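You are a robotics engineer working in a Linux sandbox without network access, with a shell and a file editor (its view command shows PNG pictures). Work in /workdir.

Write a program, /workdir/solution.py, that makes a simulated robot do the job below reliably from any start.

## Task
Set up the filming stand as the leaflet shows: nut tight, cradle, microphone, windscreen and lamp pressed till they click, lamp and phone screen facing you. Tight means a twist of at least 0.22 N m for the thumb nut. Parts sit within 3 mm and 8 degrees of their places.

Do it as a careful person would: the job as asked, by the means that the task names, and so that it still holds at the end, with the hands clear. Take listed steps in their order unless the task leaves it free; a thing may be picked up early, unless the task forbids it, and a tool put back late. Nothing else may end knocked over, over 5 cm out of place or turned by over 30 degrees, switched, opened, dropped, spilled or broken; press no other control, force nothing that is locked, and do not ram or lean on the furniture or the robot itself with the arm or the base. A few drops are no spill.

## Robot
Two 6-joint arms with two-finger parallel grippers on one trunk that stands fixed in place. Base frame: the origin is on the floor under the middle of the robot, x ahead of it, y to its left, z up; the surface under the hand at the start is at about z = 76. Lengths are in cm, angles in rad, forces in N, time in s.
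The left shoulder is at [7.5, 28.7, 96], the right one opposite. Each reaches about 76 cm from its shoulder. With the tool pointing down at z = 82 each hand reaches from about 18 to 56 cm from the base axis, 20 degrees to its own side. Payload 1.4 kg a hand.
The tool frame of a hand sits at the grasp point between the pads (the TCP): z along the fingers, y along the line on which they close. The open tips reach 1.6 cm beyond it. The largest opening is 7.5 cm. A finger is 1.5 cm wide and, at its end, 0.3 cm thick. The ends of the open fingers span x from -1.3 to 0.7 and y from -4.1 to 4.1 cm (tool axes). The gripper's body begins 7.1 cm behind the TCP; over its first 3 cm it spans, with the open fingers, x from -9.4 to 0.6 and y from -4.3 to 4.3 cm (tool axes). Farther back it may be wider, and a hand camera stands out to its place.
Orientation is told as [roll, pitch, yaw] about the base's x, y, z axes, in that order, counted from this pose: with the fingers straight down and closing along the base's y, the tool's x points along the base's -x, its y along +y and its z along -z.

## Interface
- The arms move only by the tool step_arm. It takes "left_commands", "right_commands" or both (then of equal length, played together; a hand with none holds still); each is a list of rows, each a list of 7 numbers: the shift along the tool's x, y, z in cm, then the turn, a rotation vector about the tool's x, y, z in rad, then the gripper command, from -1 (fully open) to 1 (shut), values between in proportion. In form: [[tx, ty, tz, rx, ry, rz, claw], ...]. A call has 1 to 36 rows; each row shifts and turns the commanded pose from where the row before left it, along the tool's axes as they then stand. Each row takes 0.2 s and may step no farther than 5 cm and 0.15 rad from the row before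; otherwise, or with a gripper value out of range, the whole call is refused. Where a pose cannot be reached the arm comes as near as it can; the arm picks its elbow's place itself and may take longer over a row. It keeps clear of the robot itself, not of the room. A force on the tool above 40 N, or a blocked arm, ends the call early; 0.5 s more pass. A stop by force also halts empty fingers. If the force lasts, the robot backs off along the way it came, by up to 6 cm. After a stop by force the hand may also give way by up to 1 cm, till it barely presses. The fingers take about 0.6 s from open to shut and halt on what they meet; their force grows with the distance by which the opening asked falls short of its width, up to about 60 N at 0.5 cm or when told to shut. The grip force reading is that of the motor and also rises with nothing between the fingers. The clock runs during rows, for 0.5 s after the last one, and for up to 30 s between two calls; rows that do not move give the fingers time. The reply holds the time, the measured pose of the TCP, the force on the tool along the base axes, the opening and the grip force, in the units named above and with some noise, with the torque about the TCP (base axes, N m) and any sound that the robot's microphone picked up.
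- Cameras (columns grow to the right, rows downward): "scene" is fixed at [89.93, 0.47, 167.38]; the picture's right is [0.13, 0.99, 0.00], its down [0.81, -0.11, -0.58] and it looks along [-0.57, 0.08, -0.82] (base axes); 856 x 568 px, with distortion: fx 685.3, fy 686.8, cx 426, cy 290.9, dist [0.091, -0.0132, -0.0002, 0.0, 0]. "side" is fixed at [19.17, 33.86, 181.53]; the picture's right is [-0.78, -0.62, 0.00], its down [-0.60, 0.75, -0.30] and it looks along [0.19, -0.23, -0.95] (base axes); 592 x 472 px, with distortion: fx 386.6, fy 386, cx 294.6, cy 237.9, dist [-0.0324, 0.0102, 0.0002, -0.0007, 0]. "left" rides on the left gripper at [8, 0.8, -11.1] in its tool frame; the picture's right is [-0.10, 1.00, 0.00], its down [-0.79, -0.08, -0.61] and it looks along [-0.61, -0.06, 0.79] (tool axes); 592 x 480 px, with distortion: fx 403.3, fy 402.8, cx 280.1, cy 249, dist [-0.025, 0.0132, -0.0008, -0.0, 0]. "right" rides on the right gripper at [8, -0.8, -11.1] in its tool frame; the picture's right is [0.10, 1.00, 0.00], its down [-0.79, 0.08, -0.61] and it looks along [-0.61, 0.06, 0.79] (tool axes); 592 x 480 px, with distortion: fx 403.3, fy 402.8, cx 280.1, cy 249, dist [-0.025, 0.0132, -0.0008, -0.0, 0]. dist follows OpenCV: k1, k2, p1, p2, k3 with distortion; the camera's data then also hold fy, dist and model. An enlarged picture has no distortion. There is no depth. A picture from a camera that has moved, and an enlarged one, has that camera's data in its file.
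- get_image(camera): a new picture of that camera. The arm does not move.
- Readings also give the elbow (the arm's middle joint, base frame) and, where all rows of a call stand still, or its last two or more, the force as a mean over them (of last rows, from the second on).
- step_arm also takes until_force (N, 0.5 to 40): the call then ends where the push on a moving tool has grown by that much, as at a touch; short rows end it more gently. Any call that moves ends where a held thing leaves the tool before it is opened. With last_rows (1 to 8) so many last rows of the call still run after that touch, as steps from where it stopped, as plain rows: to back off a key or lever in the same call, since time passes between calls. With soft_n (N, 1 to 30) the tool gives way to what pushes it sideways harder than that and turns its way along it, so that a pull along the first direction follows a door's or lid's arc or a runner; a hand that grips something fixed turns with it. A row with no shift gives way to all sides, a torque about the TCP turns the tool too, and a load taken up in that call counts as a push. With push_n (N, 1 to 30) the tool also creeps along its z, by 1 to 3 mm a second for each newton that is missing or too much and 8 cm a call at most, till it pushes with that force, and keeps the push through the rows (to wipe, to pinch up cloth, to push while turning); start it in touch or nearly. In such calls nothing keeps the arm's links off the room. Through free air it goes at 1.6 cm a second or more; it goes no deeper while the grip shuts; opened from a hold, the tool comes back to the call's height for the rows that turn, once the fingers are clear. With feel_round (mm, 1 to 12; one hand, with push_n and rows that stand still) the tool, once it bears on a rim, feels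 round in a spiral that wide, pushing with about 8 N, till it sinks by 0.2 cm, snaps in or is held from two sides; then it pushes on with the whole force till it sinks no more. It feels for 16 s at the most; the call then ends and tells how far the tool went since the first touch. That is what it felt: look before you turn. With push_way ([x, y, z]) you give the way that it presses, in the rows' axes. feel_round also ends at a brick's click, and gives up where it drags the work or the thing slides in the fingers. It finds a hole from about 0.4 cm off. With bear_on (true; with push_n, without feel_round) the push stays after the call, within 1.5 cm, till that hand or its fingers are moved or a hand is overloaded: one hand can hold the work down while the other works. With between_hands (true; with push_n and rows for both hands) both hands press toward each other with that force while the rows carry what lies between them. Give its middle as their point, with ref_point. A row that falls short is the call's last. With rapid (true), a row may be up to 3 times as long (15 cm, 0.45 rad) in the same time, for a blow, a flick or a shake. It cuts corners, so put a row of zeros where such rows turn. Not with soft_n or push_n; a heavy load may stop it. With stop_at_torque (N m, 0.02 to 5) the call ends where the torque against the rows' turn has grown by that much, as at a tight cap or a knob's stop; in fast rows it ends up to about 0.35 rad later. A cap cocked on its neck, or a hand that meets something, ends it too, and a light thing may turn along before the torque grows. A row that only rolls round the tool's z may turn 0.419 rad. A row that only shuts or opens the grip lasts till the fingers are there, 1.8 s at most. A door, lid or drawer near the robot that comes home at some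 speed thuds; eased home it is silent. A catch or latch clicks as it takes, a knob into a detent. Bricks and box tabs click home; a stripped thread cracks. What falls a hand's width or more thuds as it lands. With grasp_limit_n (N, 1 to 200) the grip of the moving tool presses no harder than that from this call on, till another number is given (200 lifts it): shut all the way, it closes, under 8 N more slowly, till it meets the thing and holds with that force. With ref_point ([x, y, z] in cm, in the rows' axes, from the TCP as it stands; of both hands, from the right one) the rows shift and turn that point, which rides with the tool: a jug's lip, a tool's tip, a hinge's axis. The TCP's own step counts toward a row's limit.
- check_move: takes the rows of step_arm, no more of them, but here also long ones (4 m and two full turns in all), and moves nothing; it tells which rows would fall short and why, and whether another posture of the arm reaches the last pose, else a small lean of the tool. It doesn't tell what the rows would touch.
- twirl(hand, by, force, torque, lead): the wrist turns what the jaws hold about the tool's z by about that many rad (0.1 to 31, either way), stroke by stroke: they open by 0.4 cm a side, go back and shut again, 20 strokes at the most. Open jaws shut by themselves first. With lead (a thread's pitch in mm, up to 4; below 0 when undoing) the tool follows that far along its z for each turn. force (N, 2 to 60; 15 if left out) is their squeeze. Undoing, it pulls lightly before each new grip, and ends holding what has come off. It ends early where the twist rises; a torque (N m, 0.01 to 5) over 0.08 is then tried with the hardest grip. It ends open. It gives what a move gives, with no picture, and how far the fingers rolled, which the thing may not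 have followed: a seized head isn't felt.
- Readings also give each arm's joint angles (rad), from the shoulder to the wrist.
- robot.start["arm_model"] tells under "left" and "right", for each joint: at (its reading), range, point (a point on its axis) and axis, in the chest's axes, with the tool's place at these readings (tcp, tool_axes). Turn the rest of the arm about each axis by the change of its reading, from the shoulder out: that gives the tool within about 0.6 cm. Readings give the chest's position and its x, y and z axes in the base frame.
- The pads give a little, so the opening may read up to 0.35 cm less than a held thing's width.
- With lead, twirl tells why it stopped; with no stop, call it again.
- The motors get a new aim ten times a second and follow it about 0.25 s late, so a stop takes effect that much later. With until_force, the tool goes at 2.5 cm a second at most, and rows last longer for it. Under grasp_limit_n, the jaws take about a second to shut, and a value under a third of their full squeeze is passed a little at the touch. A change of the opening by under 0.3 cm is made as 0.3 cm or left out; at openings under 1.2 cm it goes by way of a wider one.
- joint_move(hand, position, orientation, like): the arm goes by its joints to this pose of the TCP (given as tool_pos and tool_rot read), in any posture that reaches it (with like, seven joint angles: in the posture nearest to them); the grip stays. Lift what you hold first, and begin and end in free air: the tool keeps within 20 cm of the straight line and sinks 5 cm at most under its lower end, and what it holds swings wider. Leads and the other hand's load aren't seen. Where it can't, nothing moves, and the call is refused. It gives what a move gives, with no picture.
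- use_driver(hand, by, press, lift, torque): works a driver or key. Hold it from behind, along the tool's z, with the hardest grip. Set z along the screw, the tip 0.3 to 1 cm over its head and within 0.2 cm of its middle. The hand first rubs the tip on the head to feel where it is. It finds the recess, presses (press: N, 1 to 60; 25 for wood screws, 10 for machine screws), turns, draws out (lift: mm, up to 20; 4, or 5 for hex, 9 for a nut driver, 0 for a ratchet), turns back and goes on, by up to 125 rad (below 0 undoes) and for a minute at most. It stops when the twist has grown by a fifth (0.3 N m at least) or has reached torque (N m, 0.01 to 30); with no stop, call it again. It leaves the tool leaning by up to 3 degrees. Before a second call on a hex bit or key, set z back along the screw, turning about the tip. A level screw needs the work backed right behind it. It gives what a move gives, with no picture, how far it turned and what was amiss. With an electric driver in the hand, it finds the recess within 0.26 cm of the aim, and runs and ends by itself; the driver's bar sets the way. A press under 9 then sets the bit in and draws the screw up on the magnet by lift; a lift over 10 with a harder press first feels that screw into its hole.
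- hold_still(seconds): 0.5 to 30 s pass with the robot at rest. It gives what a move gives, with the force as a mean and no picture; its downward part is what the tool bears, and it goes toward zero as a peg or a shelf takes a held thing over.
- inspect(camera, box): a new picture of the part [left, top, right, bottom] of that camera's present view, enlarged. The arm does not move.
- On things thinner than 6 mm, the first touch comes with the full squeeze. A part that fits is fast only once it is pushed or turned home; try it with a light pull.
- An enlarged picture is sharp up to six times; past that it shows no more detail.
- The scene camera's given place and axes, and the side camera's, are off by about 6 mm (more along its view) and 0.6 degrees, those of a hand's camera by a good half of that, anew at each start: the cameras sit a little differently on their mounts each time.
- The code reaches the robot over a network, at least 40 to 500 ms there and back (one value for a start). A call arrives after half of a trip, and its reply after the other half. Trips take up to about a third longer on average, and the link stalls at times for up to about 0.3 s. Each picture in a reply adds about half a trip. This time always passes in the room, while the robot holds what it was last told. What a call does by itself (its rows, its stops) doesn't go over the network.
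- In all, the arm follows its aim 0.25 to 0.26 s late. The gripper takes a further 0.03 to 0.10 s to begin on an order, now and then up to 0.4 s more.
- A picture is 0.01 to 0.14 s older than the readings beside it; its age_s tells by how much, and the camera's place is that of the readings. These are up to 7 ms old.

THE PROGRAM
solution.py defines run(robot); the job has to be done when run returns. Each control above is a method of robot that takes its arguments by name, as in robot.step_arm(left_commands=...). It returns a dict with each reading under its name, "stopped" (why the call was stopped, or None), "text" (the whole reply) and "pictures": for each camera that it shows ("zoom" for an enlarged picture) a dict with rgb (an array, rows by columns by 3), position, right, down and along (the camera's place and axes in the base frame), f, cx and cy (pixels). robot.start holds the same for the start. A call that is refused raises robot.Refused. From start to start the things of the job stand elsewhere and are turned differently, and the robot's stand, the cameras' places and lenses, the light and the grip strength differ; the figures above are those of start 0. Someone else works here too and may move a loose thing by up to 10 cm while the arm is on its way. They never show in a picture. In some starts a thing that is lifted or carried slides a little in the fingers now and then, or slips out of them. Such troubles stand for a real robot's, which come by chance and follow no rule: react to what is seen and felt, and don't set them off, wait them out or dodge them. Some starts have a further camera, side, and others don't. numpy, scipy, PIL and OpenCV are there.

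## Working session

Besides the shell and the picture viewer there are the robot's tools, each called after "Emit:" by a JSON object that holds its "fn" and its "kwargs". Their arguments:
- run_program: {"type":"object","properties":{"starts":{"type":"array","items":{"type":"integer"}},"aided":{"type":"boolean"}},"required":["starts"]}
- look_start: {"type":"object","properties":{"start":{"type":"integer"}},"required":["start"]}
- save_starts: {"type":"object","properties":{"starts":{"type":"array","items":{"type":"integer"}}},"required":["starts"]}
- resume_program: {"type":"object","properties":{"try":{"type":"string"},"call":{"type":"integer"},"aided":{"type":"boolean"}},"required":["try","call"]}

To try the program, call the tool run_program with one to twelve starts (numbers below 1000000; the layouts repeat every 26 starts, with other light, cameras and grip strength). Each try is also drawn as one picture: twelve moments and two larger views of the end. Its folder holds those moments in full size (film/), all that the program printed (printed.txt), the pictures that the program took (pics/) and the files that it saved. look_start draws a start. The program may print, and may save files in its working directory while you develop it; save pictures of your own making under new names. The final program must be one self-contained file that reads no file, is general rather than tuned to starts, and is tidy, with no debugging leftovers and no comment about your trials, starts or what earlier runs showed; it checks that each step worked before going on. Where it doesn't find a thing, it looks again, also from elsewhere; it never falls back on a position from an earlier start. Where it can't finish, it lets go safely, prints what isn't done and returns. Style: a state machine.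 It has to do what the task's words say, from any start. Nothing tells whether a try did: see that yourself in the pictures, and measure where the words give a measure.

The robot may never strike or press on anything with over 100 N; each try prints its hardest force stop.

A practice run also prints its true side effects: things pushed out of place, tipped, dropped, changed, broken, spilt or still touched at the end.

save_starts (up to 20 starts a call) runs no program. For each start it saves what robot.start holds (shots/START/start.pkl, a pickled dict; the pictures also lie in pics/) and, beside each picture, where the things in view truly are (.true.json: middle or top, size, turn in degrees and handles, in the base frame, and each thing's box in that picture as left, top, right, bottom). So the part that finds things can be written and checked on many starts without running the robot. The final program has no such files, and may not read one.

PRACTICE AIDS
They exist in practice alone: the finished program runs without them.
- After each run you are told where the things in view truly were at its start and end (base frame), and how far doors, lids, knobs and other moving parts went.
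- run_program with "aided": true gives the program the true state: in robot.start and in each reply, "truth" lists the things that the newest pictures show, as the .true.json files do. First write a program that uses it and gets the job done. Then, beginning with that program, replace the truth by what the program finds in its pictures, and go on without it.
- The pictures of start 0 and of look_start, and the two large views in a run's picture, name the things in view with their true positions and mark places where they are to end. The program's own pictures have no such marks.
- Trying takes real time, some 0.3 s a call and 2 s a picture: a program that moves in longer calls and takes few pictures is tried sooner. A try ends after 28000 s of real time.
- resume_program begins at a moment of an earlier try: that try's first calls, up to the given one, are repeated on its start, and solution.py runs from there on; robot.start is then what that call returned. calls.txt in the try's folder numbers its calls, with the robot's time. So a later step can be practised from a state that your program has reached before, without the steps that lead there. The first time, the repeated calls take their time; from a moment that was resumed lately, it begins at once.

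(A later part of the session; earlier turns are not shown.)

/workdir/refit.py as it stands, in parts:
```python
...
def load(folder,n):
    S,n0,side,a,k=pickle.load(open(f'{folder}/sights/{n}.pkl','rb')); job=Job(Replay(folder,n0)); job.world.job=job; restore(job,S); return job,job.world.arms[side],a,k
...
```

Emit:
{"fn": "run_program", "kwargs": {"starts": [205,206,207,208,209,210,211,212,213,214]}}

```text
start 205: the program ran to its end; ended at 1155 s after 618 calls; force stops 0; side effects: none; picture: runs/067_start205/film.png
truly, at the start (base frame, cm): shutter remote middle [40.4, -39.1, 77.5], turned 21.0 degrees; cross bar middle [30.0, -6.0, 78.4], turned -90.0 degrees; pink phone middle [49.5, -37.0, 84.2], turned 0.0 degrees; thumb nut middle [30.3, -38.4, 77.6], turned -40.0 degrees; phone cradle middle [54.1, -27.9, 77.7], turned -95.0 degrees; microphone middle [32.3, 13.9, 77.9], turned -63.0 degrees; foam windscreen middle [36.2, 18.9, 78.9], turned 10.0 degrees; small ring lamp middle [49.0, 25.0, 87.6], turned -90.0 degrees; filming stand work board middle [42.0, -5.0, 78.0], turned -90.0 degrees; filming stand foot middle [47.0, -5.0, 82.6], turned -90.0 degrees
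truly, at the end (base frame, cm): shutter remote middle [44.2, -5.0, 78.9], turned -89.0 degrees; cross bar middle [49.8, -7.0, 83.4], turned -90.0 degrees; pink phone middle [49.7, -18.5, 91.8], turned -90.0 degrees; thumb nut middle [49.8, -5.0, 84.6], turned 83.0 degrees; phone cradle middle [49.8, -18.5, 85.0], turned 90.0 degrees; microphone middle [49.8, 5.5, 86.6], turned 149.0 degrees; foam windscreen middle [49.8, 5.5, 90.0], turned -32.0 degrees; small ring lamp middle [49.8, -5.0, 95.7], turned -90.0 degrees
cradle: it lies the other way round
cradle: it did not stay in its place
The stand is set up.

start 206: the program ran to its end; ended at 1053 s after 488 calls; force stops 0; side effects: none; picture: runs/067_start206/film.png
truly, at the start (base frame, cm): shutter remote middle [33.7, -35.5, 77.5], turned 49.0 degrees; cross bar middle [25.0, -1.0, 78.4], turned -90.0 degrees; pink phone middle [44.5, -32.0, 84.2], turned 0.0 degrees; thumb nut middle [38.2, -16.2, 77.6], turned -135.0 degrees; phone cradle middle [30.1, -26.0, 77.7], turned 150.0 degrees; microphone middle [40.0, 21.9, 77.9], turned -82.0 degrees; foam windscreen middle [30.5, 32.3, 78.9], turned 21.0 degrees; small ring lamp middle [44.0, 30.0, 87.6], turned -90.0 degrees; filming stand work board middle [37.0, 0.0, 78.0], turned -90.0 degrees; filming stand foot middle [42.0, 0.0, 82.6], turned -90.0 degrees; leaflet middle [67.0, 0.0, 89.3], turned -90.0 degrees
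truly, at the end (base frame, cm): shutter remote middle [39.2, 0.0, 78.9], turned -90.0 degrees; cross bar middle [44.8, -2.0, 83.4], turned -89.0 degrees; pink phone middle [44.9, -13.5, 91.9], turned -90.0 degrees; thumb nut middle [44.8, 0.0, 84.6], turned -174.0 degrees; phone cradle middle [44.9, -13.5, 85.1], turned 90.0 degrees; microphone middle [44.6, 10.5, 86.6], turned -155.0 degrees; foam windscreen middle [44.6, 10.5, 90.0], turned -60.0 degrees; small ring lamp middle [44.8, 0.0, 95.7], turned -89.0 degrees
The stand is set up.

start 207: the program ran to its end; ended at 1364 s after 720 calls; force stops 0; side effects: none; picture: runs/067_start207/film.png
truly, at the start (base frame, cm): shutter remote middle [34.0, -17.5, 77.5], turned -176.0 degrees; cross bar middle [25.0, 14.0, 78.4], turned -90.0 degrees; pink phone middle [44.5, -17.0, 84.2], turned 0.0 degrees; thumb nut middle [40.2, -9.9, 77.6], turned 127.0 degrees; phone cradle middle [28.8, -7.2, 77.7], turned -110.0 degrees; microphone middle [39.5, 36.7, 77.9], turned -139.0 degrees; foam windscreen middle [26.5, 40.5, 78.9], turned 174.0 degrees; small ring lamp middle [44.0, 45.0, 87.6], turned -90.0 degrees; filming stand work board middle [37.0, 15.0, 78.0], turned -90.0 degrees; filming stand foot middle [42.0, 15.0, 82.6], turned -90.0 degrees; leaflet middle [67.0, 15.0, 89.3], turned -90.0 degrees
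truly, at the end (base frame, cm): shutter remote middle [39.2, 15.0, 78.9], turned -89.0 degrees; cross bar middle [45.0, 13.0, 83.4], turned -86.0 degrees; pink phone middle [45.9, 1.7, 92.0], turned -86.0 degrees; thumb nut middle [44.9, 15.0, 84.6], turned 150.0 degrees; phone cradle middle [45.8, 1.6, 85.2], turned 94.0 degrees; microphone middle [44.1, 25.5, 86.6], turned -148.0 degrees; foam windscreen middle [44.1, 25.5, 90.0], turned 74.0 degrees; small ring lamp middle [44.9, 15.0, 95.7], turned -90.0 degrees; dragon t-shirt middle [35.5, -60.4, 80.1], its own corners (two of the hem, then the upper outer ends) [[21.9, -56.0, 76.2], [35.5, -58.6, 76.1], [26.9, -68.0, 76.3], [28.5, -52.6, 76.1]], the middle of its top edge [49.4, -61.3, 76.9], 13% lying open; filming stand work board middle [37.0, 15.0, 78.0], turned -90.0 degrees; filming stand foot middle [42.1, 15.0, 82.6], turned -90.0 degrees
phone: something is in its way
phone: it does not go into its place
phone: it did not stay in its place
phone: it did not stay in its place
The stand is set up.

start 208: the program ran to its end; ended at 1382 s after 672 calls; force stops 0; side effects: none; picture: runs/067_start208/film.png
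truly, at the start (base frame, cm): shutter remote middle [50.0, -29.2, 77.5], turned 6.0 degrees; cross bar middle [30.0, 9.0, 78.4], turned -90.0 degrees; pink phone middle [49.5, -22.0, 84.2], turned 0.0 degrees; thumb nut middle [55.0, -9.8, 77.6], turned 160.0 degrees; phone cradle middle [46.8, -7.5, 77.7], turned 170.0 degrees; microphone middle [42.3, 27.5, 77.9], turned 114.0 degrees; foam windscreen middle [32.3, 38.5, 78.9], turned -63.0 degrees; small ring lamp middle [49.0, 40.0, 87.6], turned -90.0 degrees; filming stand work board middle [42.0, 10.0, 78.0], turned -90.0 degrees; filming stand foot middle [47.0, 10.0, 82.6], turned -90.0 degrees; leaflet middle [72.0, 10.0, 89.3], turned -90.0 degrees
truly, at the end (base frame, cm): shutter remote middle [44.2, 10.0, 78.9], turned -91.0 degrees; cross bar middle [49.8, 8.0, 83.4], turned -90.0 degrees; pink phone middle [49.9, -3.5, 91.9], turned -90.0 degrees; thumb nut middle [49.8, 10.0, 84.6], turned 176.0 degrees; phone cradle middle [49.9, -3.5, 85.1], turned 90.0 degrees; microphone middle [49.8, 20.5, 86.6], turned -104.0 degrees; foam windscreen middle [49.8, 20.5, 90.0], turned -136.0 degrees; small ring lamp middle [49.8, 10.0, 95.7], turned -90.0 degrees; dragon t-shirt middle [40.4, -65.4, 80.1], its own corners (two of the hem, then the upper outer ends) [[26.9, -61.0, 76.2], [40.5, -63.6, 76.1], [31.9, -73.0, 76.3], [33.5, -57.6, 76.1]], the middle of its top edge [54.4, -66.3, 76.9], 13% lying open; filming stand work board middle [42.0, 10.0, 78.0], turned -90.0 degrees
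cradle: it lies the other way round
nut: stopped in row 5 (right hand): the held thing left the tool; the commanded pose is now the measured one
windscreen: it does not show where it was
The stand is set up.

start 209: the program ran to its end; ended at 1106 s after 595 calls; force stops 0; side effects: none; picture: runs/067_start209/film.png
truly, at the start (base frame, cm): shutter remote middle [38.5, -27.2, 77.5], turned -168.0 degrees; cross bar middle [30.0, 4.0, 78.4], turned -90.0 degrees; pink phone middle [49.5, -27.0, 84.2], turned 0.0 degrees; thumb nut middle [44.1, -19.3, 77.6], turned 135.0 degrees; phone cradle middle [30.4, -26.4, 77.7], turned -86.0 degrees; microphone middle [45.0, 27.9, 77.9], turned 15.0 degrees; foam windscreen middle [31.0, 31.3, 78.9], turned -55.0 degrees; small ring lamp middle [49.0, 35.0, 87.6], turned -90.0 degrees; filming stand work board middle [42.0, 5.0, 78.0], turned -90.0 degrees; filming stand foot middle [47.0, 5.0, 82.6], turned -90.0 degrees
truly, at the end (base frame, cm): shutter remote middle [44.2, 5.0, 78.9], turned -90.0 degrees; cross bar middle [49.8, 3.0, 83.4], turned -90.0 degrees; pink phone middle [49.7, -8.5, 91.8], turned -93.0 degrees; thumb nut middle [49.8, 5.0, 84.6], turned 115.0 degrees; phone cradle middle [49.8, -8.5, 85.0], turned 87.0 degrees; microphone middle [49.8, 15.5, 86.6], turned -136.0 degrees; foam windscreen middle [49.8, 15.5, 90.0], turned -131.0 degrees; small ring lamp middle [49.8, 5.0, 95.7], turned -90.0 degrees
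cradle: it lies the other way round
cradle: it did not stay in its place
microphone: stopped in row 8 (left hand): the held thing left the tool; the commanded pose is now the measured one
The stand is set up.

start 210: the program ran to its end; ended at 1077 s after 611 calls; force stops 0; side effects: none; picture: runs/067_start210/film.png
truly, at the start (base frame, cm): shutter remote middle [33.5, -25.1, 77.5], turned 113.0 degrees; cross bar middle [30.0, 9.0, 78.4], turned -90.0 degrees; pink phone middle [49.5, -22.0, 84.2], turned 0.0 degrees; thumb nut middle [53.9, -7.9, 77.6], turned -17.0 degrees; phone cradle middle [42.7, -31.6, 77.7], turned -106.0 degrees; microphone middle [35.1, 33.4, 77.9], turned -85.0 degrees; foam windscreen middle [39.2, 42.0, 78.9], turned -86.0 degrees; small ring lamp middle [49.0, 40.0, 87.6], turned -90.0 degrees; filming stand work board middle [42.0, 10.0, 78.0], turned -90.0 degrees; filming stand foot middle [47.0, 10.0, 82.6], turned -90.0 degrees
truly, at the end (base frame, cm): shutter remote middle [44.2, 10.0, 78.9], turned -90.0 degrees; cross bar middle [49.8, 8.0, 83.4], turned -90.0 degrees; pink phone middle [49.7, -3.5, 91.9], turned -91.0 degrees; thumb nut middle [49.8, 10.0, 84.6], turned 8.0 degrees; phone cradle middle [49.7, -3.5, 85.1], turned 89.0 degrees; microphone middle [49.9, 20.5, 86.6], turned 179.0 degrees; foam windscreen middle [49.9, 20.5, 90.0], turned -86.0 degrees; small ring lamp middle [49.8, 10.0, 95.7], turned -89.0 degrees; dragon t-shirt middle [40.4, -65.4, 80.1], its own corners (two of the hem, then the upper outer ends) [[26.9, -61.0, 76.2], [40.5, -63.6, 76.1], [31.9, -73.0, 76.3], [33.5, -57.6, 76.1]], the middle of its top edge [54.4, -66.3, 76.9], 13% lying open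; filming stand work board middle [42.0, 10.0, 78.0], turned -90.0 degrees; filming stand foot middle [47.0, 10.0, 82.6], turned -90.0 degrees
The stand is set up.

start 211: the program ran to its end; ended at 1269 s after 653 calls; force stops 0; side effects: none; picture: runs/067_start211/film.png
truly, at the start (base frame, cm): shutter remote middle [33.2, -37.8, 77.5], turned 22.0 degrees; cross bar middle [30.0, -1.0, 78.4], turned -90.0 degrees; pink phone middle [49.5, -32.0, 84.2], turned 0.0 degrees; thumb nut middle [57.0, -9.1, 77.6], turned -57.0 degrees; phone cradle middle [42.3, -41.0, 77.7], turned 93.0 degrees; microphone middle [45.3, 19.4, 77.9], turned 104.0 degrees; foam windscreen middle [31.2, 29.3, 78.9], turned -19.0 degrees; small ring lamp middle [49.0, 30.0, 87.6], turned -90.0 degrees; filming stand work board middle [42.0, 0.0, 78.0], turned -90.0 degrees; filming stand foot middle [47.0, 0.0, 82.6], turned -90.0 degrees
truly, at the end (base frame, cm): shutter remote middle [44.2, -0.1, 78.9], turned -90.0 degrees; cross bar middle [49.8, -2.0, 83.4], turned -90.0 degrees; pink phone middle [49.6, -13.5, 91.9], turned -91.0 degrees; thumb nut middle [49.8, 0.0, 84.6], turned -48.0 degrees; phone cradle middle [49.7, -13.5, 85.1], turned 89.0 degrees; microphone middle [49.8, 10.5, 86.6], turned -85.0 degrees; foam windscreen middle [49.8, 10.5, 90.0], turned -97.0 degrees; small ring lamp middle [49.8, 0.0, 95.7], turned -89.0 degrees
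remote: it does not show where it was
The stand is set up.

start 212: the program ran to its end; ended at 1120 s after 605 calls; force stops 0; side effects: none; picture: runs/067_start212/film.png
truly, at the start (base frame, cm): shutter remote middle [45.5, -23.2, 77.5], turned -74.0 degrees; cross bar middle [35.0, 9.0, 78.4], turned -90.0 degrees; pink phone middle [54.5, -22.0, 84.2], turned 0.0 degrees; thumb nut middle [34.9, -16.1, 77.6], turned -174.0 degrees; phone cradle middle [53.9, -15.4, 77.7], turned 62.0 degrees; microphone middle [42.2, 32.5, 77.9], turned 3.0 degrees; foam windscreen middle [38.6, 39.5, 78.9], turned 104.0 degrees; small ring lamp middle [54.0, 40.0, 87.6], turned -90.0 degrees; filming stand work board middle [47.0, 10.0, 78.0], turned -90.0 degrees; filming stand foot middle [52.0, 10.0, 82.6], turned -90.0 degrees
truly, at the end (base frame, cm): shutter remote middle [49.3, 10.0, 78.9], turned -90.0 degrees; cross bar middle [54.8, 8.0, 83.4], turned -90.0 degrees; pink phone middle [54.7, -3.5, 91.9], turned -91.0 degrees; thumb nut middle [54.8, 10.0, 84.6], turned -152.0 degrees; phone cradle middle [54.8, -3.5, 85.1], turned 88.0 degrees; microphone middle [54.8, 20.5, 86.6], turned -179.0 degrees; foam windscreen middle [54.8, 20.5, 90.0], turned 12.0 degrees; small ring lamp middle [54.8, 10.0, 95.7], turned -90.0 degrees; dragon t-shirt middle [45.4, -65.4, 80.1], its own corners (two of the hem, then the upper outer ends) [[31.9, -61.0, 76.2], [45.5, -63.6, 76.1], [36.9, -73.0, 76.3], [38.5, -57.6, 76.1]], the middle of its top edge [59.4, -66.3, 76.9], 13% lying open
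The stand is set up.

start 213: the program ran to its end; ended at 1084 s after 545 calls; force stops 0; side effects: none; picture: runs/067_start213/film.png
truly, at the start (base frame, cm): shutter remote middle [45.3, -23.3, 77.5], turned 42.0 degrees; cross bar middle [25.0, 14.0, 78.4], turned -90.0 degrees; pink phone middle [44.5, -17.0, 84.2], turned 0.0 degrees; thumb nut middle [22.9, -19.4, 77.6], turned -106.0 degrees; phone cradle middle [39.8, -9.1, 77.7], turned 60.0 degrees; microphone middle [37.5, 31.6, 77.9], turned 27.0 degrees; foam windscreen middle [33.1, 40.3, 78.9], turned 150.0 degrees; small ring lamp middle [44.0, 45.0, 87.6], turned -90.0 degrees; dragon t-shirt middle [35.4, -60.4, 80.1], its own corners (two of the hem, then the upper outer ends) [[21.9, -56.0, 76.2], [35.5, -58.6, 76.1], [26.9, -68.0, 76.3], [28.5, -52.6, 76.1]], the middle of its top edge [49.4, -61.3, 76.9], 13% lying open; filming stand work board middle [37.0, 15.0, 78.0], turned -90.0 degrees; filming stand foot middle [42.0, 15.0, 82.6], turned -90.0 degrees
truly, at the end (base frame, cm): shutter remote middle [39.3, 15.0, 78.9], turned -90.0 degrees; cross bar middle [44.8, 13.0, 83.4], turned -90.0 degrees; pink phone middle [44.9, 1.4, 91.8], turned -90.0 degrees; thumb nut middle [44.8, 15.0, 84.6], turned -39.0 degrees; phone cradle middle [44.9, 1.5, 85.0], turned 90.0 degrees; microphone middle [44.8, 25.5, 86.6], turned 125.0 degrees; foam windscreen middle [44.8, 25.5, 90.0], turned 153.0 degrees; small ring lamp middle [44.8, 15.0, 95.7], turned -89.0 degrees; dragon t-shirt middle [35.4, -60.4, 80.1], its own corners (two of the hem, then the upper outer ends) [[21.9, -56.0, 76.2], [35.5, -58.6, 76.1], [26.9, -68.0, 76.3], [28.5, -52.6, 76.1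]], the middle of its top edge [49.4, -61.3, 76.9], 13% lying open; filming stand work board middle [37.0, 15.0, 78.0], turned -90.0 degrees; filming stand foot middle [42.0, 15.0, 82.6], turned -90.0 degrees
nut: stopped in row 8 (left hand): the held thing left the tool; the commanded pose is now the measured one
The stand is set up.

start 214: the program ran to its end; ended at 1212 s after 718 calls; force stops 0; side effects: none; picture: runs/067_start214/film.png
truly, at the start (base frame, cm): shutter remote middle [31.2, -36.6, 77.5], turned -76.0 degrees; cross bar middle [30.0, -6.0, 78.4], turned -90.0 degrees; pink phone middle [49.5, -37.0, 84.2], turned 0.0 degrees; thumb nut middle [29.8, -25.1, 77.6], turned 100.0 degrees; phone cradle middle [53.0, -23.5, 77.7], turned 84.0 degrees; microphone middle [43.9, 11.9, 77.9], turned 79.0 degrees; foam windscreen middle [27.7, 21.7, 78.9], turned -177.0 degrees; small ring lamp middle [49.0, 25.0, 87.6], turned -90.0 degrees; filming stand work board middle [42.0, -5.0, 78.0], turned -90.0 degrees; filming stand foot middle [47.0, -5.0, 82.6], turned -90.0 degrees
truly, at the end (base frame, cm): shutter remote middle [44.1, -5.0, 78.9], turned -89.0 degrees; cross bar middle [49.8, -7.0, 83.4], turned -89.0 degrees; pink phone middle [49.9, -18.5, 91.8], turned -89.0 degrees; thumb nut middle [49.8, -5.0, 84.6], turned 20.0 degrees; phone cradle middle [49.9, -18.5, 85.1], turned 91.0 degrees; microphone middle [49.7, 5.5, 86.6], turned -92.0 degrees; foam windscreen middle [49.7, 5.5, 90.0], turned -108.0 degrees; small ring lamp middle [49.8, -5.0, 95.7], turned -90.0 degrees; filming stand work board middle [42.0, -5.0, 78.0], turned -90.0 degrees
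bar: stopped in row 12 (right hand): the held thing left the tool; the commanded pose is now the measured one
nut: stopped in row 8 (right hand): the held thing left the tool; the commanded pose is now the measured one
cradle: stopped in row 5 (right hand): the held thing left the tool; the commanded pose is now the measured one
The stand is set up.
```

```bash
cd /workdir && ls runs/067_start207 runs/067_start207/film; ls runs/067_start207/pics | grep png | tail -130 | tr '\n' ' '; sed -n '500,720p' runs/067_start207/calls.txt | awk '{printf "%s:%d:%s ", $1, $2, substr($4,1,4)}'
```

```text
runs/067_start207:
calls.txt
film
film.png
pics
printed.txt
solution.py

runs/067_start207/film:
00_0s.png
01_34s.png
02_98s.png
03_143s.png
04_207s.png
05_305s.png
06_474s.png
07_657s.png
08_818s.png
09_965s.png
10_1196s.png
11_1364s.png
421_zoom.png 426_left.png 427_zoom.png 429_left.png 432_left.png 436_left.png 437_zoom.png 439_left.png 440_zoom.png 442_left.png 443_zoom.png 450_left.png 451_zoom.png 456_left.png 457_zoom.png 460_left.png 461_zoom.png 464_left.png 467_left.png 474_left.png 475_zoom.png 480_right.png 481_left.png 482_zoom.png 483_zoom.png 489_left.png 490_zoom.png 491_zoom.png 496_right.png 497_left.png 498_zoom.png 499_zoom.png 503_left.png 504_zoom.png 505_zoom.png 513_left.png 514_zoom.png 515_zoom.png 522_left.png 523_zoom.png 524_zoom.png 531_left.png 532_zoom.png 533_zoom.png 540_left.png 541_zoom.png 542_zoom.png 547_left.png 548_zoom.png 549_zoom.png 555_right.png 556_left.png 559_right.png 562_right.png 569_right.png 570_zoom.png 576_left.png 577_zoom.png 583_left.png 584_right.png 587_left.png 588_right.png 591_left.png 592_right.png 600_left.png 601_right.png 607_right.png 608_left.png 609_zoom.png 610_zoom.png 614_left.png 615_zoom.png 616_zoom.png 623_left.png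 627_left.png 628_zoom.png 632_left.png 633_zoom.png 636_left.png 639_left.png 647_left.png 648_zoom.png 652_right.png 653_left.png 654_zoom.png 655_zoom.png 659_left.png 660_zoom.png 661_zoom.png 671_left.png 677_left.png 678_zoom.png 682_right.png 683_zoom.png 685_right.png 687_right.png 690_right.png 691_zoom.png 698_right.png 699_zoom.png 704_right.png 705_zoom.png 707_right.png 709_right.png 712_right.png 713_zoom.png 720_right.png 721_zoom.png 725_left.png 726_zoom.png 729_left.png 731_left.png 739_left.png 740_zoom.png 744_right.png 745_left.png 746_zoom.png 747_zoom.png 751_left.png 752_zoom.png 753_zoom.png 760_left.png 761_zoom.png 762_zoom.png 771_zoom.png 772_zoom.png 775_zoom.png 776_zoom.png 777_zoom.png 778_zoom.png 500:973:step 501:975:step 502:981:step 503:981:get_ 504:982:get_ 505:985:step 506:986:step 507:986:get_ 508:990:step 509:991:step 510:991:get_ 511:993:step 512:994:step 513:996:step 514:998:step 515:999:step 516:1002:step 517:1002:get_ 518:1003:insp 519:1011:step 520:1015:step 521:1016:step 522:1021:step 523:1022:get_ 524:1022:insp 525:1024:step 526:1031:step 527:1036:step 528:1037:step 529:1043:step 530:1043:get_ 531:1044:get_ 532:1048:step 533:1050:step 534:1050:get_ 535:1051:get_ 536:1054:step 537:1055:step 538:1055:get_ 539:1056:get_ 540:1058:step 541:1059:step 542:1061:step 543:1063:step 544:1064:step 545:1065:step 546:1068:step 547:1069:get_ 548:1069:get_ 549:1077:step 550:1082:step 551:1084:step 552:1088:step 553:1089:get_ 554:1089:get_ 555:1090:insp 556:1090:insp 557:1093:step 558:1094:step 559:1095:step 560:1095:get_ 561:1095:insp 562:1096:insp 563:1097:step 564:1099:step 565:1101:step 566:1103:step 567:1108:step 568:1109:step 569:1109:get_ 570:1111:step 571:1113:step 572:1115:step 573:1115:get_ 574:1116:insp 575:1121:step 576:1122:step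 577:1124:step 578:1124:get_ 579:1125:insp 580:1127:step 581:1128:step 582:1129:get_ 583:1132:step 584:1133:step 585:1133:get_ 586:1135:step 587:1136:step 588:1137:step 589:1139:step 590:1140:step 591:1144:step 592:1144:get_ 593:1144:insp 594:1152:step 595:1153:step 596:1157:step 597:1158:get_ 598:1159:get_ 599:1159:insp 600:1160:insp 601:1162:step 602:1164:step 603:1165:step 604:1165:get_ 605:1166:insp 606:1167:insp 607:1169:step 608:1170:step 609:1172:step 610:1177:step 611:1180:step 612:1185:step 613:1186:step 614:1191:step 615:1192:step 616:1192:get_ 617:1194:step 618:1195:step 619:1197:step 620:1199:step 621:1200:get_ 622:1200:insp 623:1206:step 624:1209:step 625:1212:step 626:1212:get_ 627:1213:insp 628:1216:step 629:1217:get_ 630:1220:step 631:1220:get_ 632:1223:step 633:1224:step 634:1225:get_ 635:1226:insp 636:1227:step 637:1229:step 638:1230:step 639:1231:step 640:1233:step 641:1236:step 642:1236:get_ 643:1237:insp 644:1238:step 645:1240:step 646:1242:step 647:1244:step 648:1244:get_ 649:1244:insp 650:1247:step 651:1247:get_ 652:1250:step 653:1251:get_ 654:1253:step 655:1255:step 656:1255:get_ 657:1256:insp 658:1258:step 659:1259:step 660:1260:step 661:1262:step 662:1264:step 663:1265:get_ 664:1265:insp 665:1273:step 666:1275:step 667:1282:step 668:1282:get_ 669:1282:insp 670:1285:step 671:1286:step 672:1286:get_ 673:1288:step 674:1289:get_ 675:1290:step 676:1291:step 677:1292:step 678:1294:step 679:1295:step 680:1299:step 681:1302:step 682:1303:get_ 683:1303:insp 684:1310:step 685:1311:step 686:1315:step 687:1315:get_ 688:1316:get_ 689:1316:insp 690:1317:insp 691:1319:step 692:1320:step 693:1322:step 694:1322:get_ 695:1322:insp 696:1323:insp 697:1324:step 698:1326:step 699:1328:step 700:1333:step 701:1335:step 702:1335:get_ 703:1336:insp 704:1336:insp 705:1338:step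 706:1340:step 707:1341:step 708:1343:step 709:1345:step 710:1347:step 711:1348:step 712:1350:step 713:1350:insp 714:1350:insp 715:1357:step 716:1361:step 717:1361:insp 718:1362:insp 719:1363:insp 720:1363:insp 
```

View /workdir/runs/067_start207/film.png

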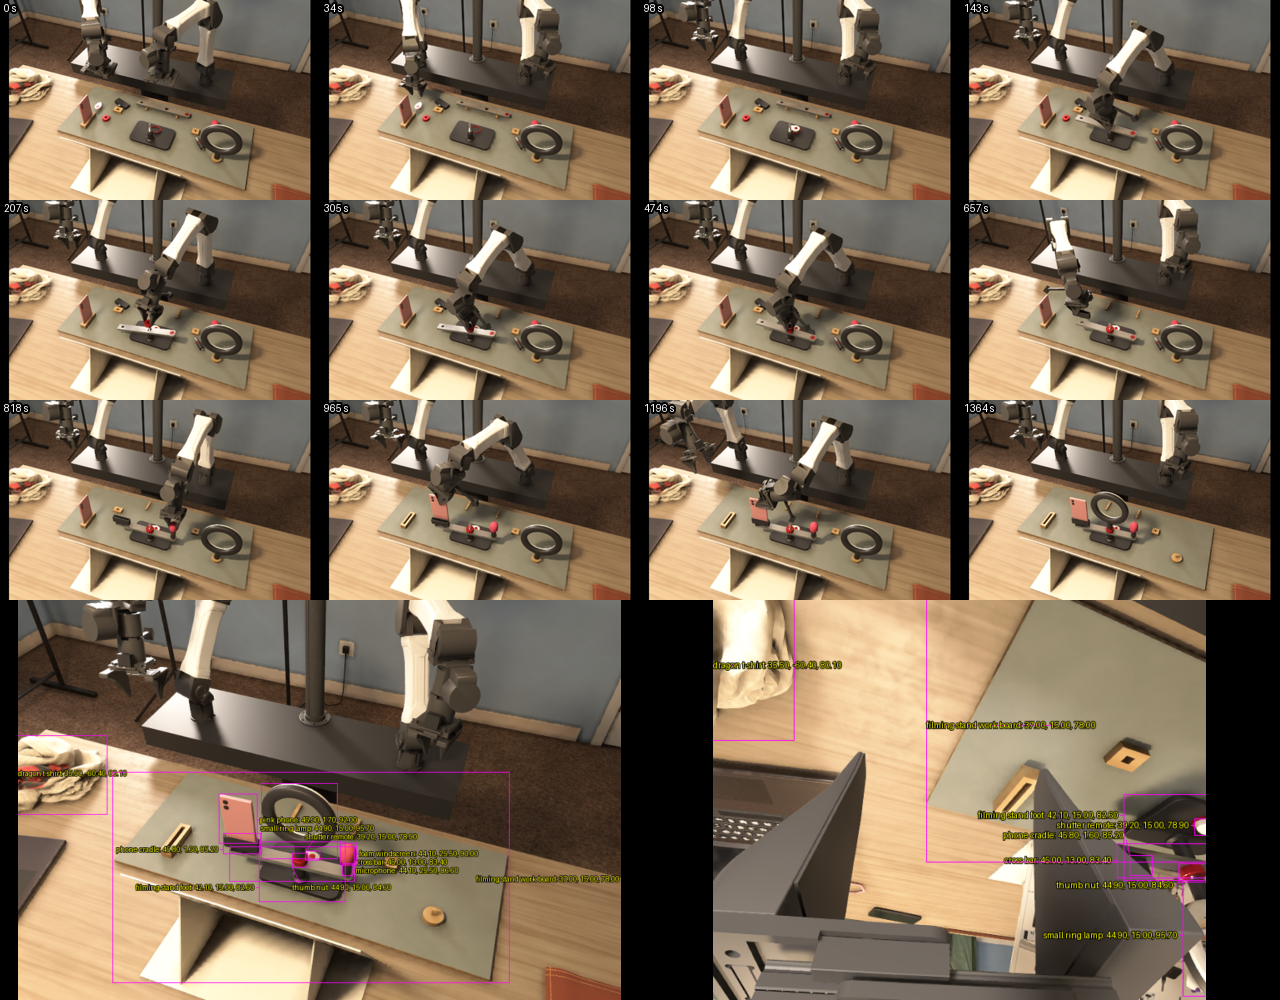

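```bash
cd /workdir && P=runs/067_start207/pics; cat mont.py; python3 - <<'EOF'
import json,glob
for n in (467,474,480,481,489,496,497,503,513,522,531,540,547,555,556,569,576):
    f=glob.glob(f'/workdir/runs/067_start207/pics/{n}_*.json')
    if f: d=json.load(open(f[0])); print(f[0][-14:], {k:v for k,v in d.items() if k in('position','along','clock','time')})
EOF
python3 mont.py v/m.png 5 0.55 $P/474_left.png $P/475_zoom.png $P/480_right.png $P/481_left.png $P/482_zoom.png $P/483_zoom.png $P/489_left.png $P/490_zoom.png $P/491_zoom.png $P/496_right.png $P/497_left.png $P/498_zoom.png $P/499_zoom.png $P/504_zoom.png $P/505_zoom.png $P/514_zoom.png $P/515_zoom.png $P/523_zoom.png $P/524_zoom.png $P/532_zoom.png
```

```text
import sys,cv2,numpy as np,os
out,cols,scale=sys.argv[1],int(sys.argv[2]),float(sys.argv[3]); fs=[f for f in sys.argv[4:] if os.path.exists(f)]
W,H=int(592*scale),int(484*scale); ims=[]
for f in fs:
    i=cv2.imread(f); k=min(W/i.shape[1],H/i.shape[0]); i=cv2.resize(i,None,fx=k,fy=k,interpolation=cv2.INTER_AREA if k<1 else cv2.INTER_CUBIC)[:H,:W]
    cv2.putText(i,os.path.basename(f)[:-4],(3,14),0,0.5,(0,255,255),1); ims.append(i)
M=np.zeros((-(-len(ims)//cols)*H,min(cols,len(ims))*W,3),np.uint8)
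for k,i in enumerate(ims): M[k//cols*H:k//cols*H+i.shape[0],k%cols*W:k%cols*W+i.shape[1]]=i
cv2.imwrite(out,M)
/467_left.json {'position': [29.86, -14.74, 84.7], 'along': [0.9923, -0.0753, -0.0987]}
/474_left.json {'position': [30.45, -14.88, 89.59], 'along': [0.9938, -0.0856, -0.0709]}
480_right.json {'position': [36.06, -41.06, 108.31], 'along': [0.1812, 0.8865, -0.4256]}
/481_left.json {'position': [46.64, 17.37, 100.16], 'along': [-0.1154, -0.9891, -0.0922]}
/489_left.json {'position': [46.86, 17.6, 100.19], 'along': [-0.1351, -0.9839, -0.117]}
496_right.json {'position': [41.04, -35.62, 98.58], 'along': [0.0804, 0.9575, -0.2772]}
/497_left.json {'position': [46.44, 16.87, 100.94], 'along': [-0.1145, -0.9539, -0.2773]}
/503_left.json {'position': [45.95, 16.68, 98.82], 'along': [-0.0789, -0.9634, -0.2562]}
/513_left.json {'position': [46.15, 16.87, 99.2], 'along': [-0.071, -0.9655, -0.2504]}
/522_left.json {'position': [46.22, 16.96, 99.35], 'along': [-0.0573, -0.964, -0.2596]}
/531_left.json {'position': [46.38, 16.9, 99.72], 'along': [-0.0443, -0.9666, -0.2527]}
/540_left.json {'position': [46.64, 16.89, 100.13], 'along': [-0.0395, -0.9657, -0.2566]}
/547_left.json {'position': [46.61, 16.85, 101.03], 'along': [-0.0282, -0.9648, -0.2614]}
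555_right.json {'position': [31.45, -18.96, 105.91], 'along': [-0.1669, 0.9736, 0.1558]}
/556_left.json {'position': [20.8, 11.31, 112.92], 'along': [0.7694, -0.1882, -0.6103]}
569_right.json {'position': [33.91, -10.57, 102.5], 'along': [-0.1399, 0.9675, 0.2104]}
/576_left.json {'position': [32.71, 9.99, 113.59], 'along': [0.8904, -0.3332, -0.31]}
```

View /workdir/v/m.png

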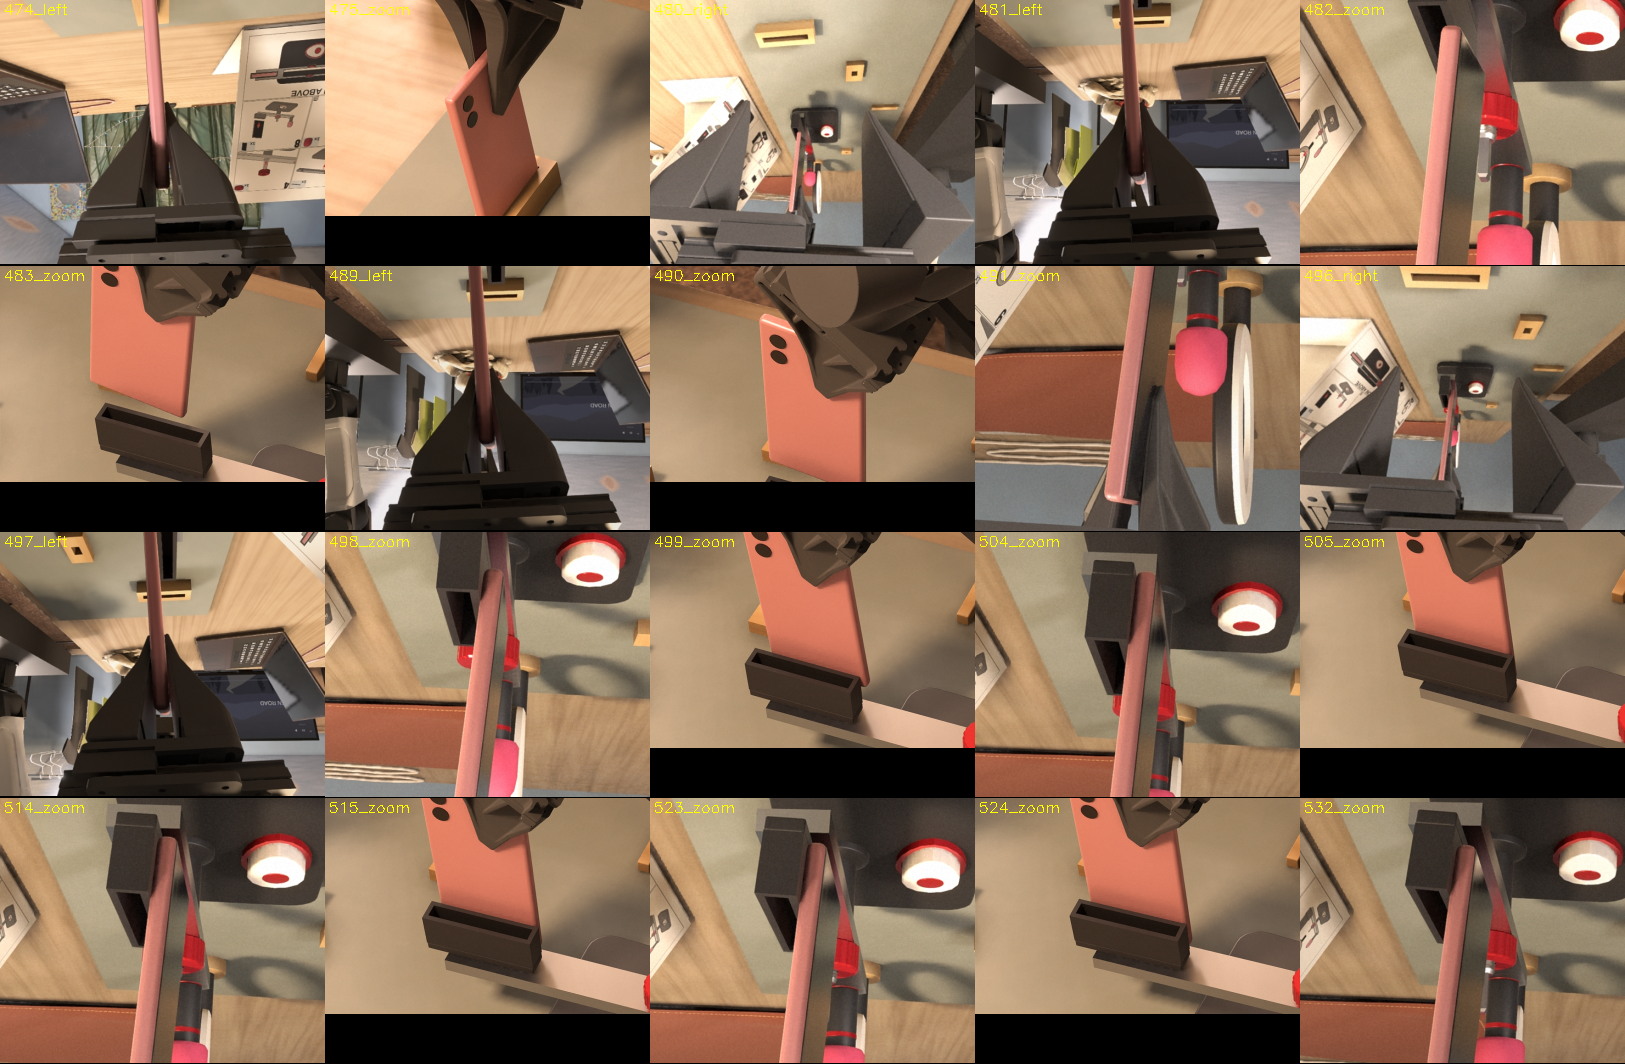

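```bash
cd /workdir && P=runs/067_start207/pics; python3 mont.py v/m.png 4 0.68 $P/460_left.png $P/461_zoom.png $P/467_left.png $P/474_left.png $P/475_zoom.png $P/481_left.png $P/489_left.png $P/497_left.png; grep -n "SWINGS" src/*.py; grep -n "def trials" -A22 src/world.py; for r in runs/0[56]*; do n=${r##*start}; m=$((n%26)); if [ $m = 5 -o $m = 25 ] && [ -f $r/log.txt ]; then echo $r; awk '/ phone plan/{f=1} f&&/route/{print; exit}' $r/log.txt | cut -c1-200; fi; done
```

```text
src/world.py:13:SWINGS = [*turn(Y, [-35, 35, -70, 70]), *turn(X, [-25, 25])]  # how a part may have turned in the fingers
src/world.py:156:            for swing in SWINGS if best.fit.quality < 0.45 else ():
81:    def trials(self, frame, bodies, views, doubts, about=None, turned=np.eye(4)):
82-        """Fits things with ever wider doubts (cm, degrees) of a frame, till the views bear them out; changes nothing."""
83-        belief, home, covariance, tried = self.belief, self.belief.values(), self.belief.covariance, []
84-        for shift, degrees in doubts:
85-            belief.covariance, frame.value = covariance.copy(), frame.value @ turned
86-            belief.refresh()
87-            frame.loosen(shift, degrees, about)
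88-            fit = self.fit(views, bodies)
89-            tried.append(Trial(fit.quality - 0.05 * len(tried), fit, belief.values(), belief.covariance))
90-            belief.set(home)
91-            if fit.quality > 0.62:
92-                break
93-        belief.covariance = covariance
94-        return max(tried, key=lambda trial: trial.merit)
95-
96-    def adopt(self, trial):
97-        """Takes up a trial's result if the views bear it out."""
98-        if trial.fit.quality > 0.3:
99-            self.belief.covariance = trial.covariance
100-            self.belief.set(trial.values)
101-            trial.fit.keep()
102-        return trial.fit.quality
103-
runs/050_start103
  route L0.8[-0.   2.   7.1] [ 42.3 -18.2  83.6] h-1 l50 > [44.8  2.2 91.3] h-92 l50 cost 1.6
runs/050_start109
  route L0.8[-0.   2.   7.1] [ 42.4 -16.8  83.9] h0 l50 > [45.1  3.7 91.5] h-89 l50 cost 1.3
runs/052_start103
runs/053_start103
runs/055_start129
  route L0.8[-0.   2.   7.1] [ 42.4 -18.2  83.6] h-2 l50 > [45.2  2.2 91.3] h-92 l50 cost 1.6
runs/055_start135
  route L0.8[-0.   2.   7.1] [ 42.4 -16.8  83.9] h0 l50 > [44.7  3.7 91.5] h-90 l50 cost 1.3
runs/058_start161
  route L0.8[-0.   2.   7.1] [ 42.4 -16.7  83.8] h-0 l50 > [44.8  3.9 91.4] h-91 l50 cost 1.3
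runs/062_start181
  route L0.8[-0.   2.   7.1] [ 42.3 -18.1  83.7] h-2 l50 > [45.2  2.2 91.3] h-92 l50 cost 1.6
runs/063_start187
  route L0.8[-0.   2.   7.1] [ 42.4 -16.8  83.9] h0 l49 > [44.8  3.7 91.5] h-90 l50 cost 1.3
```

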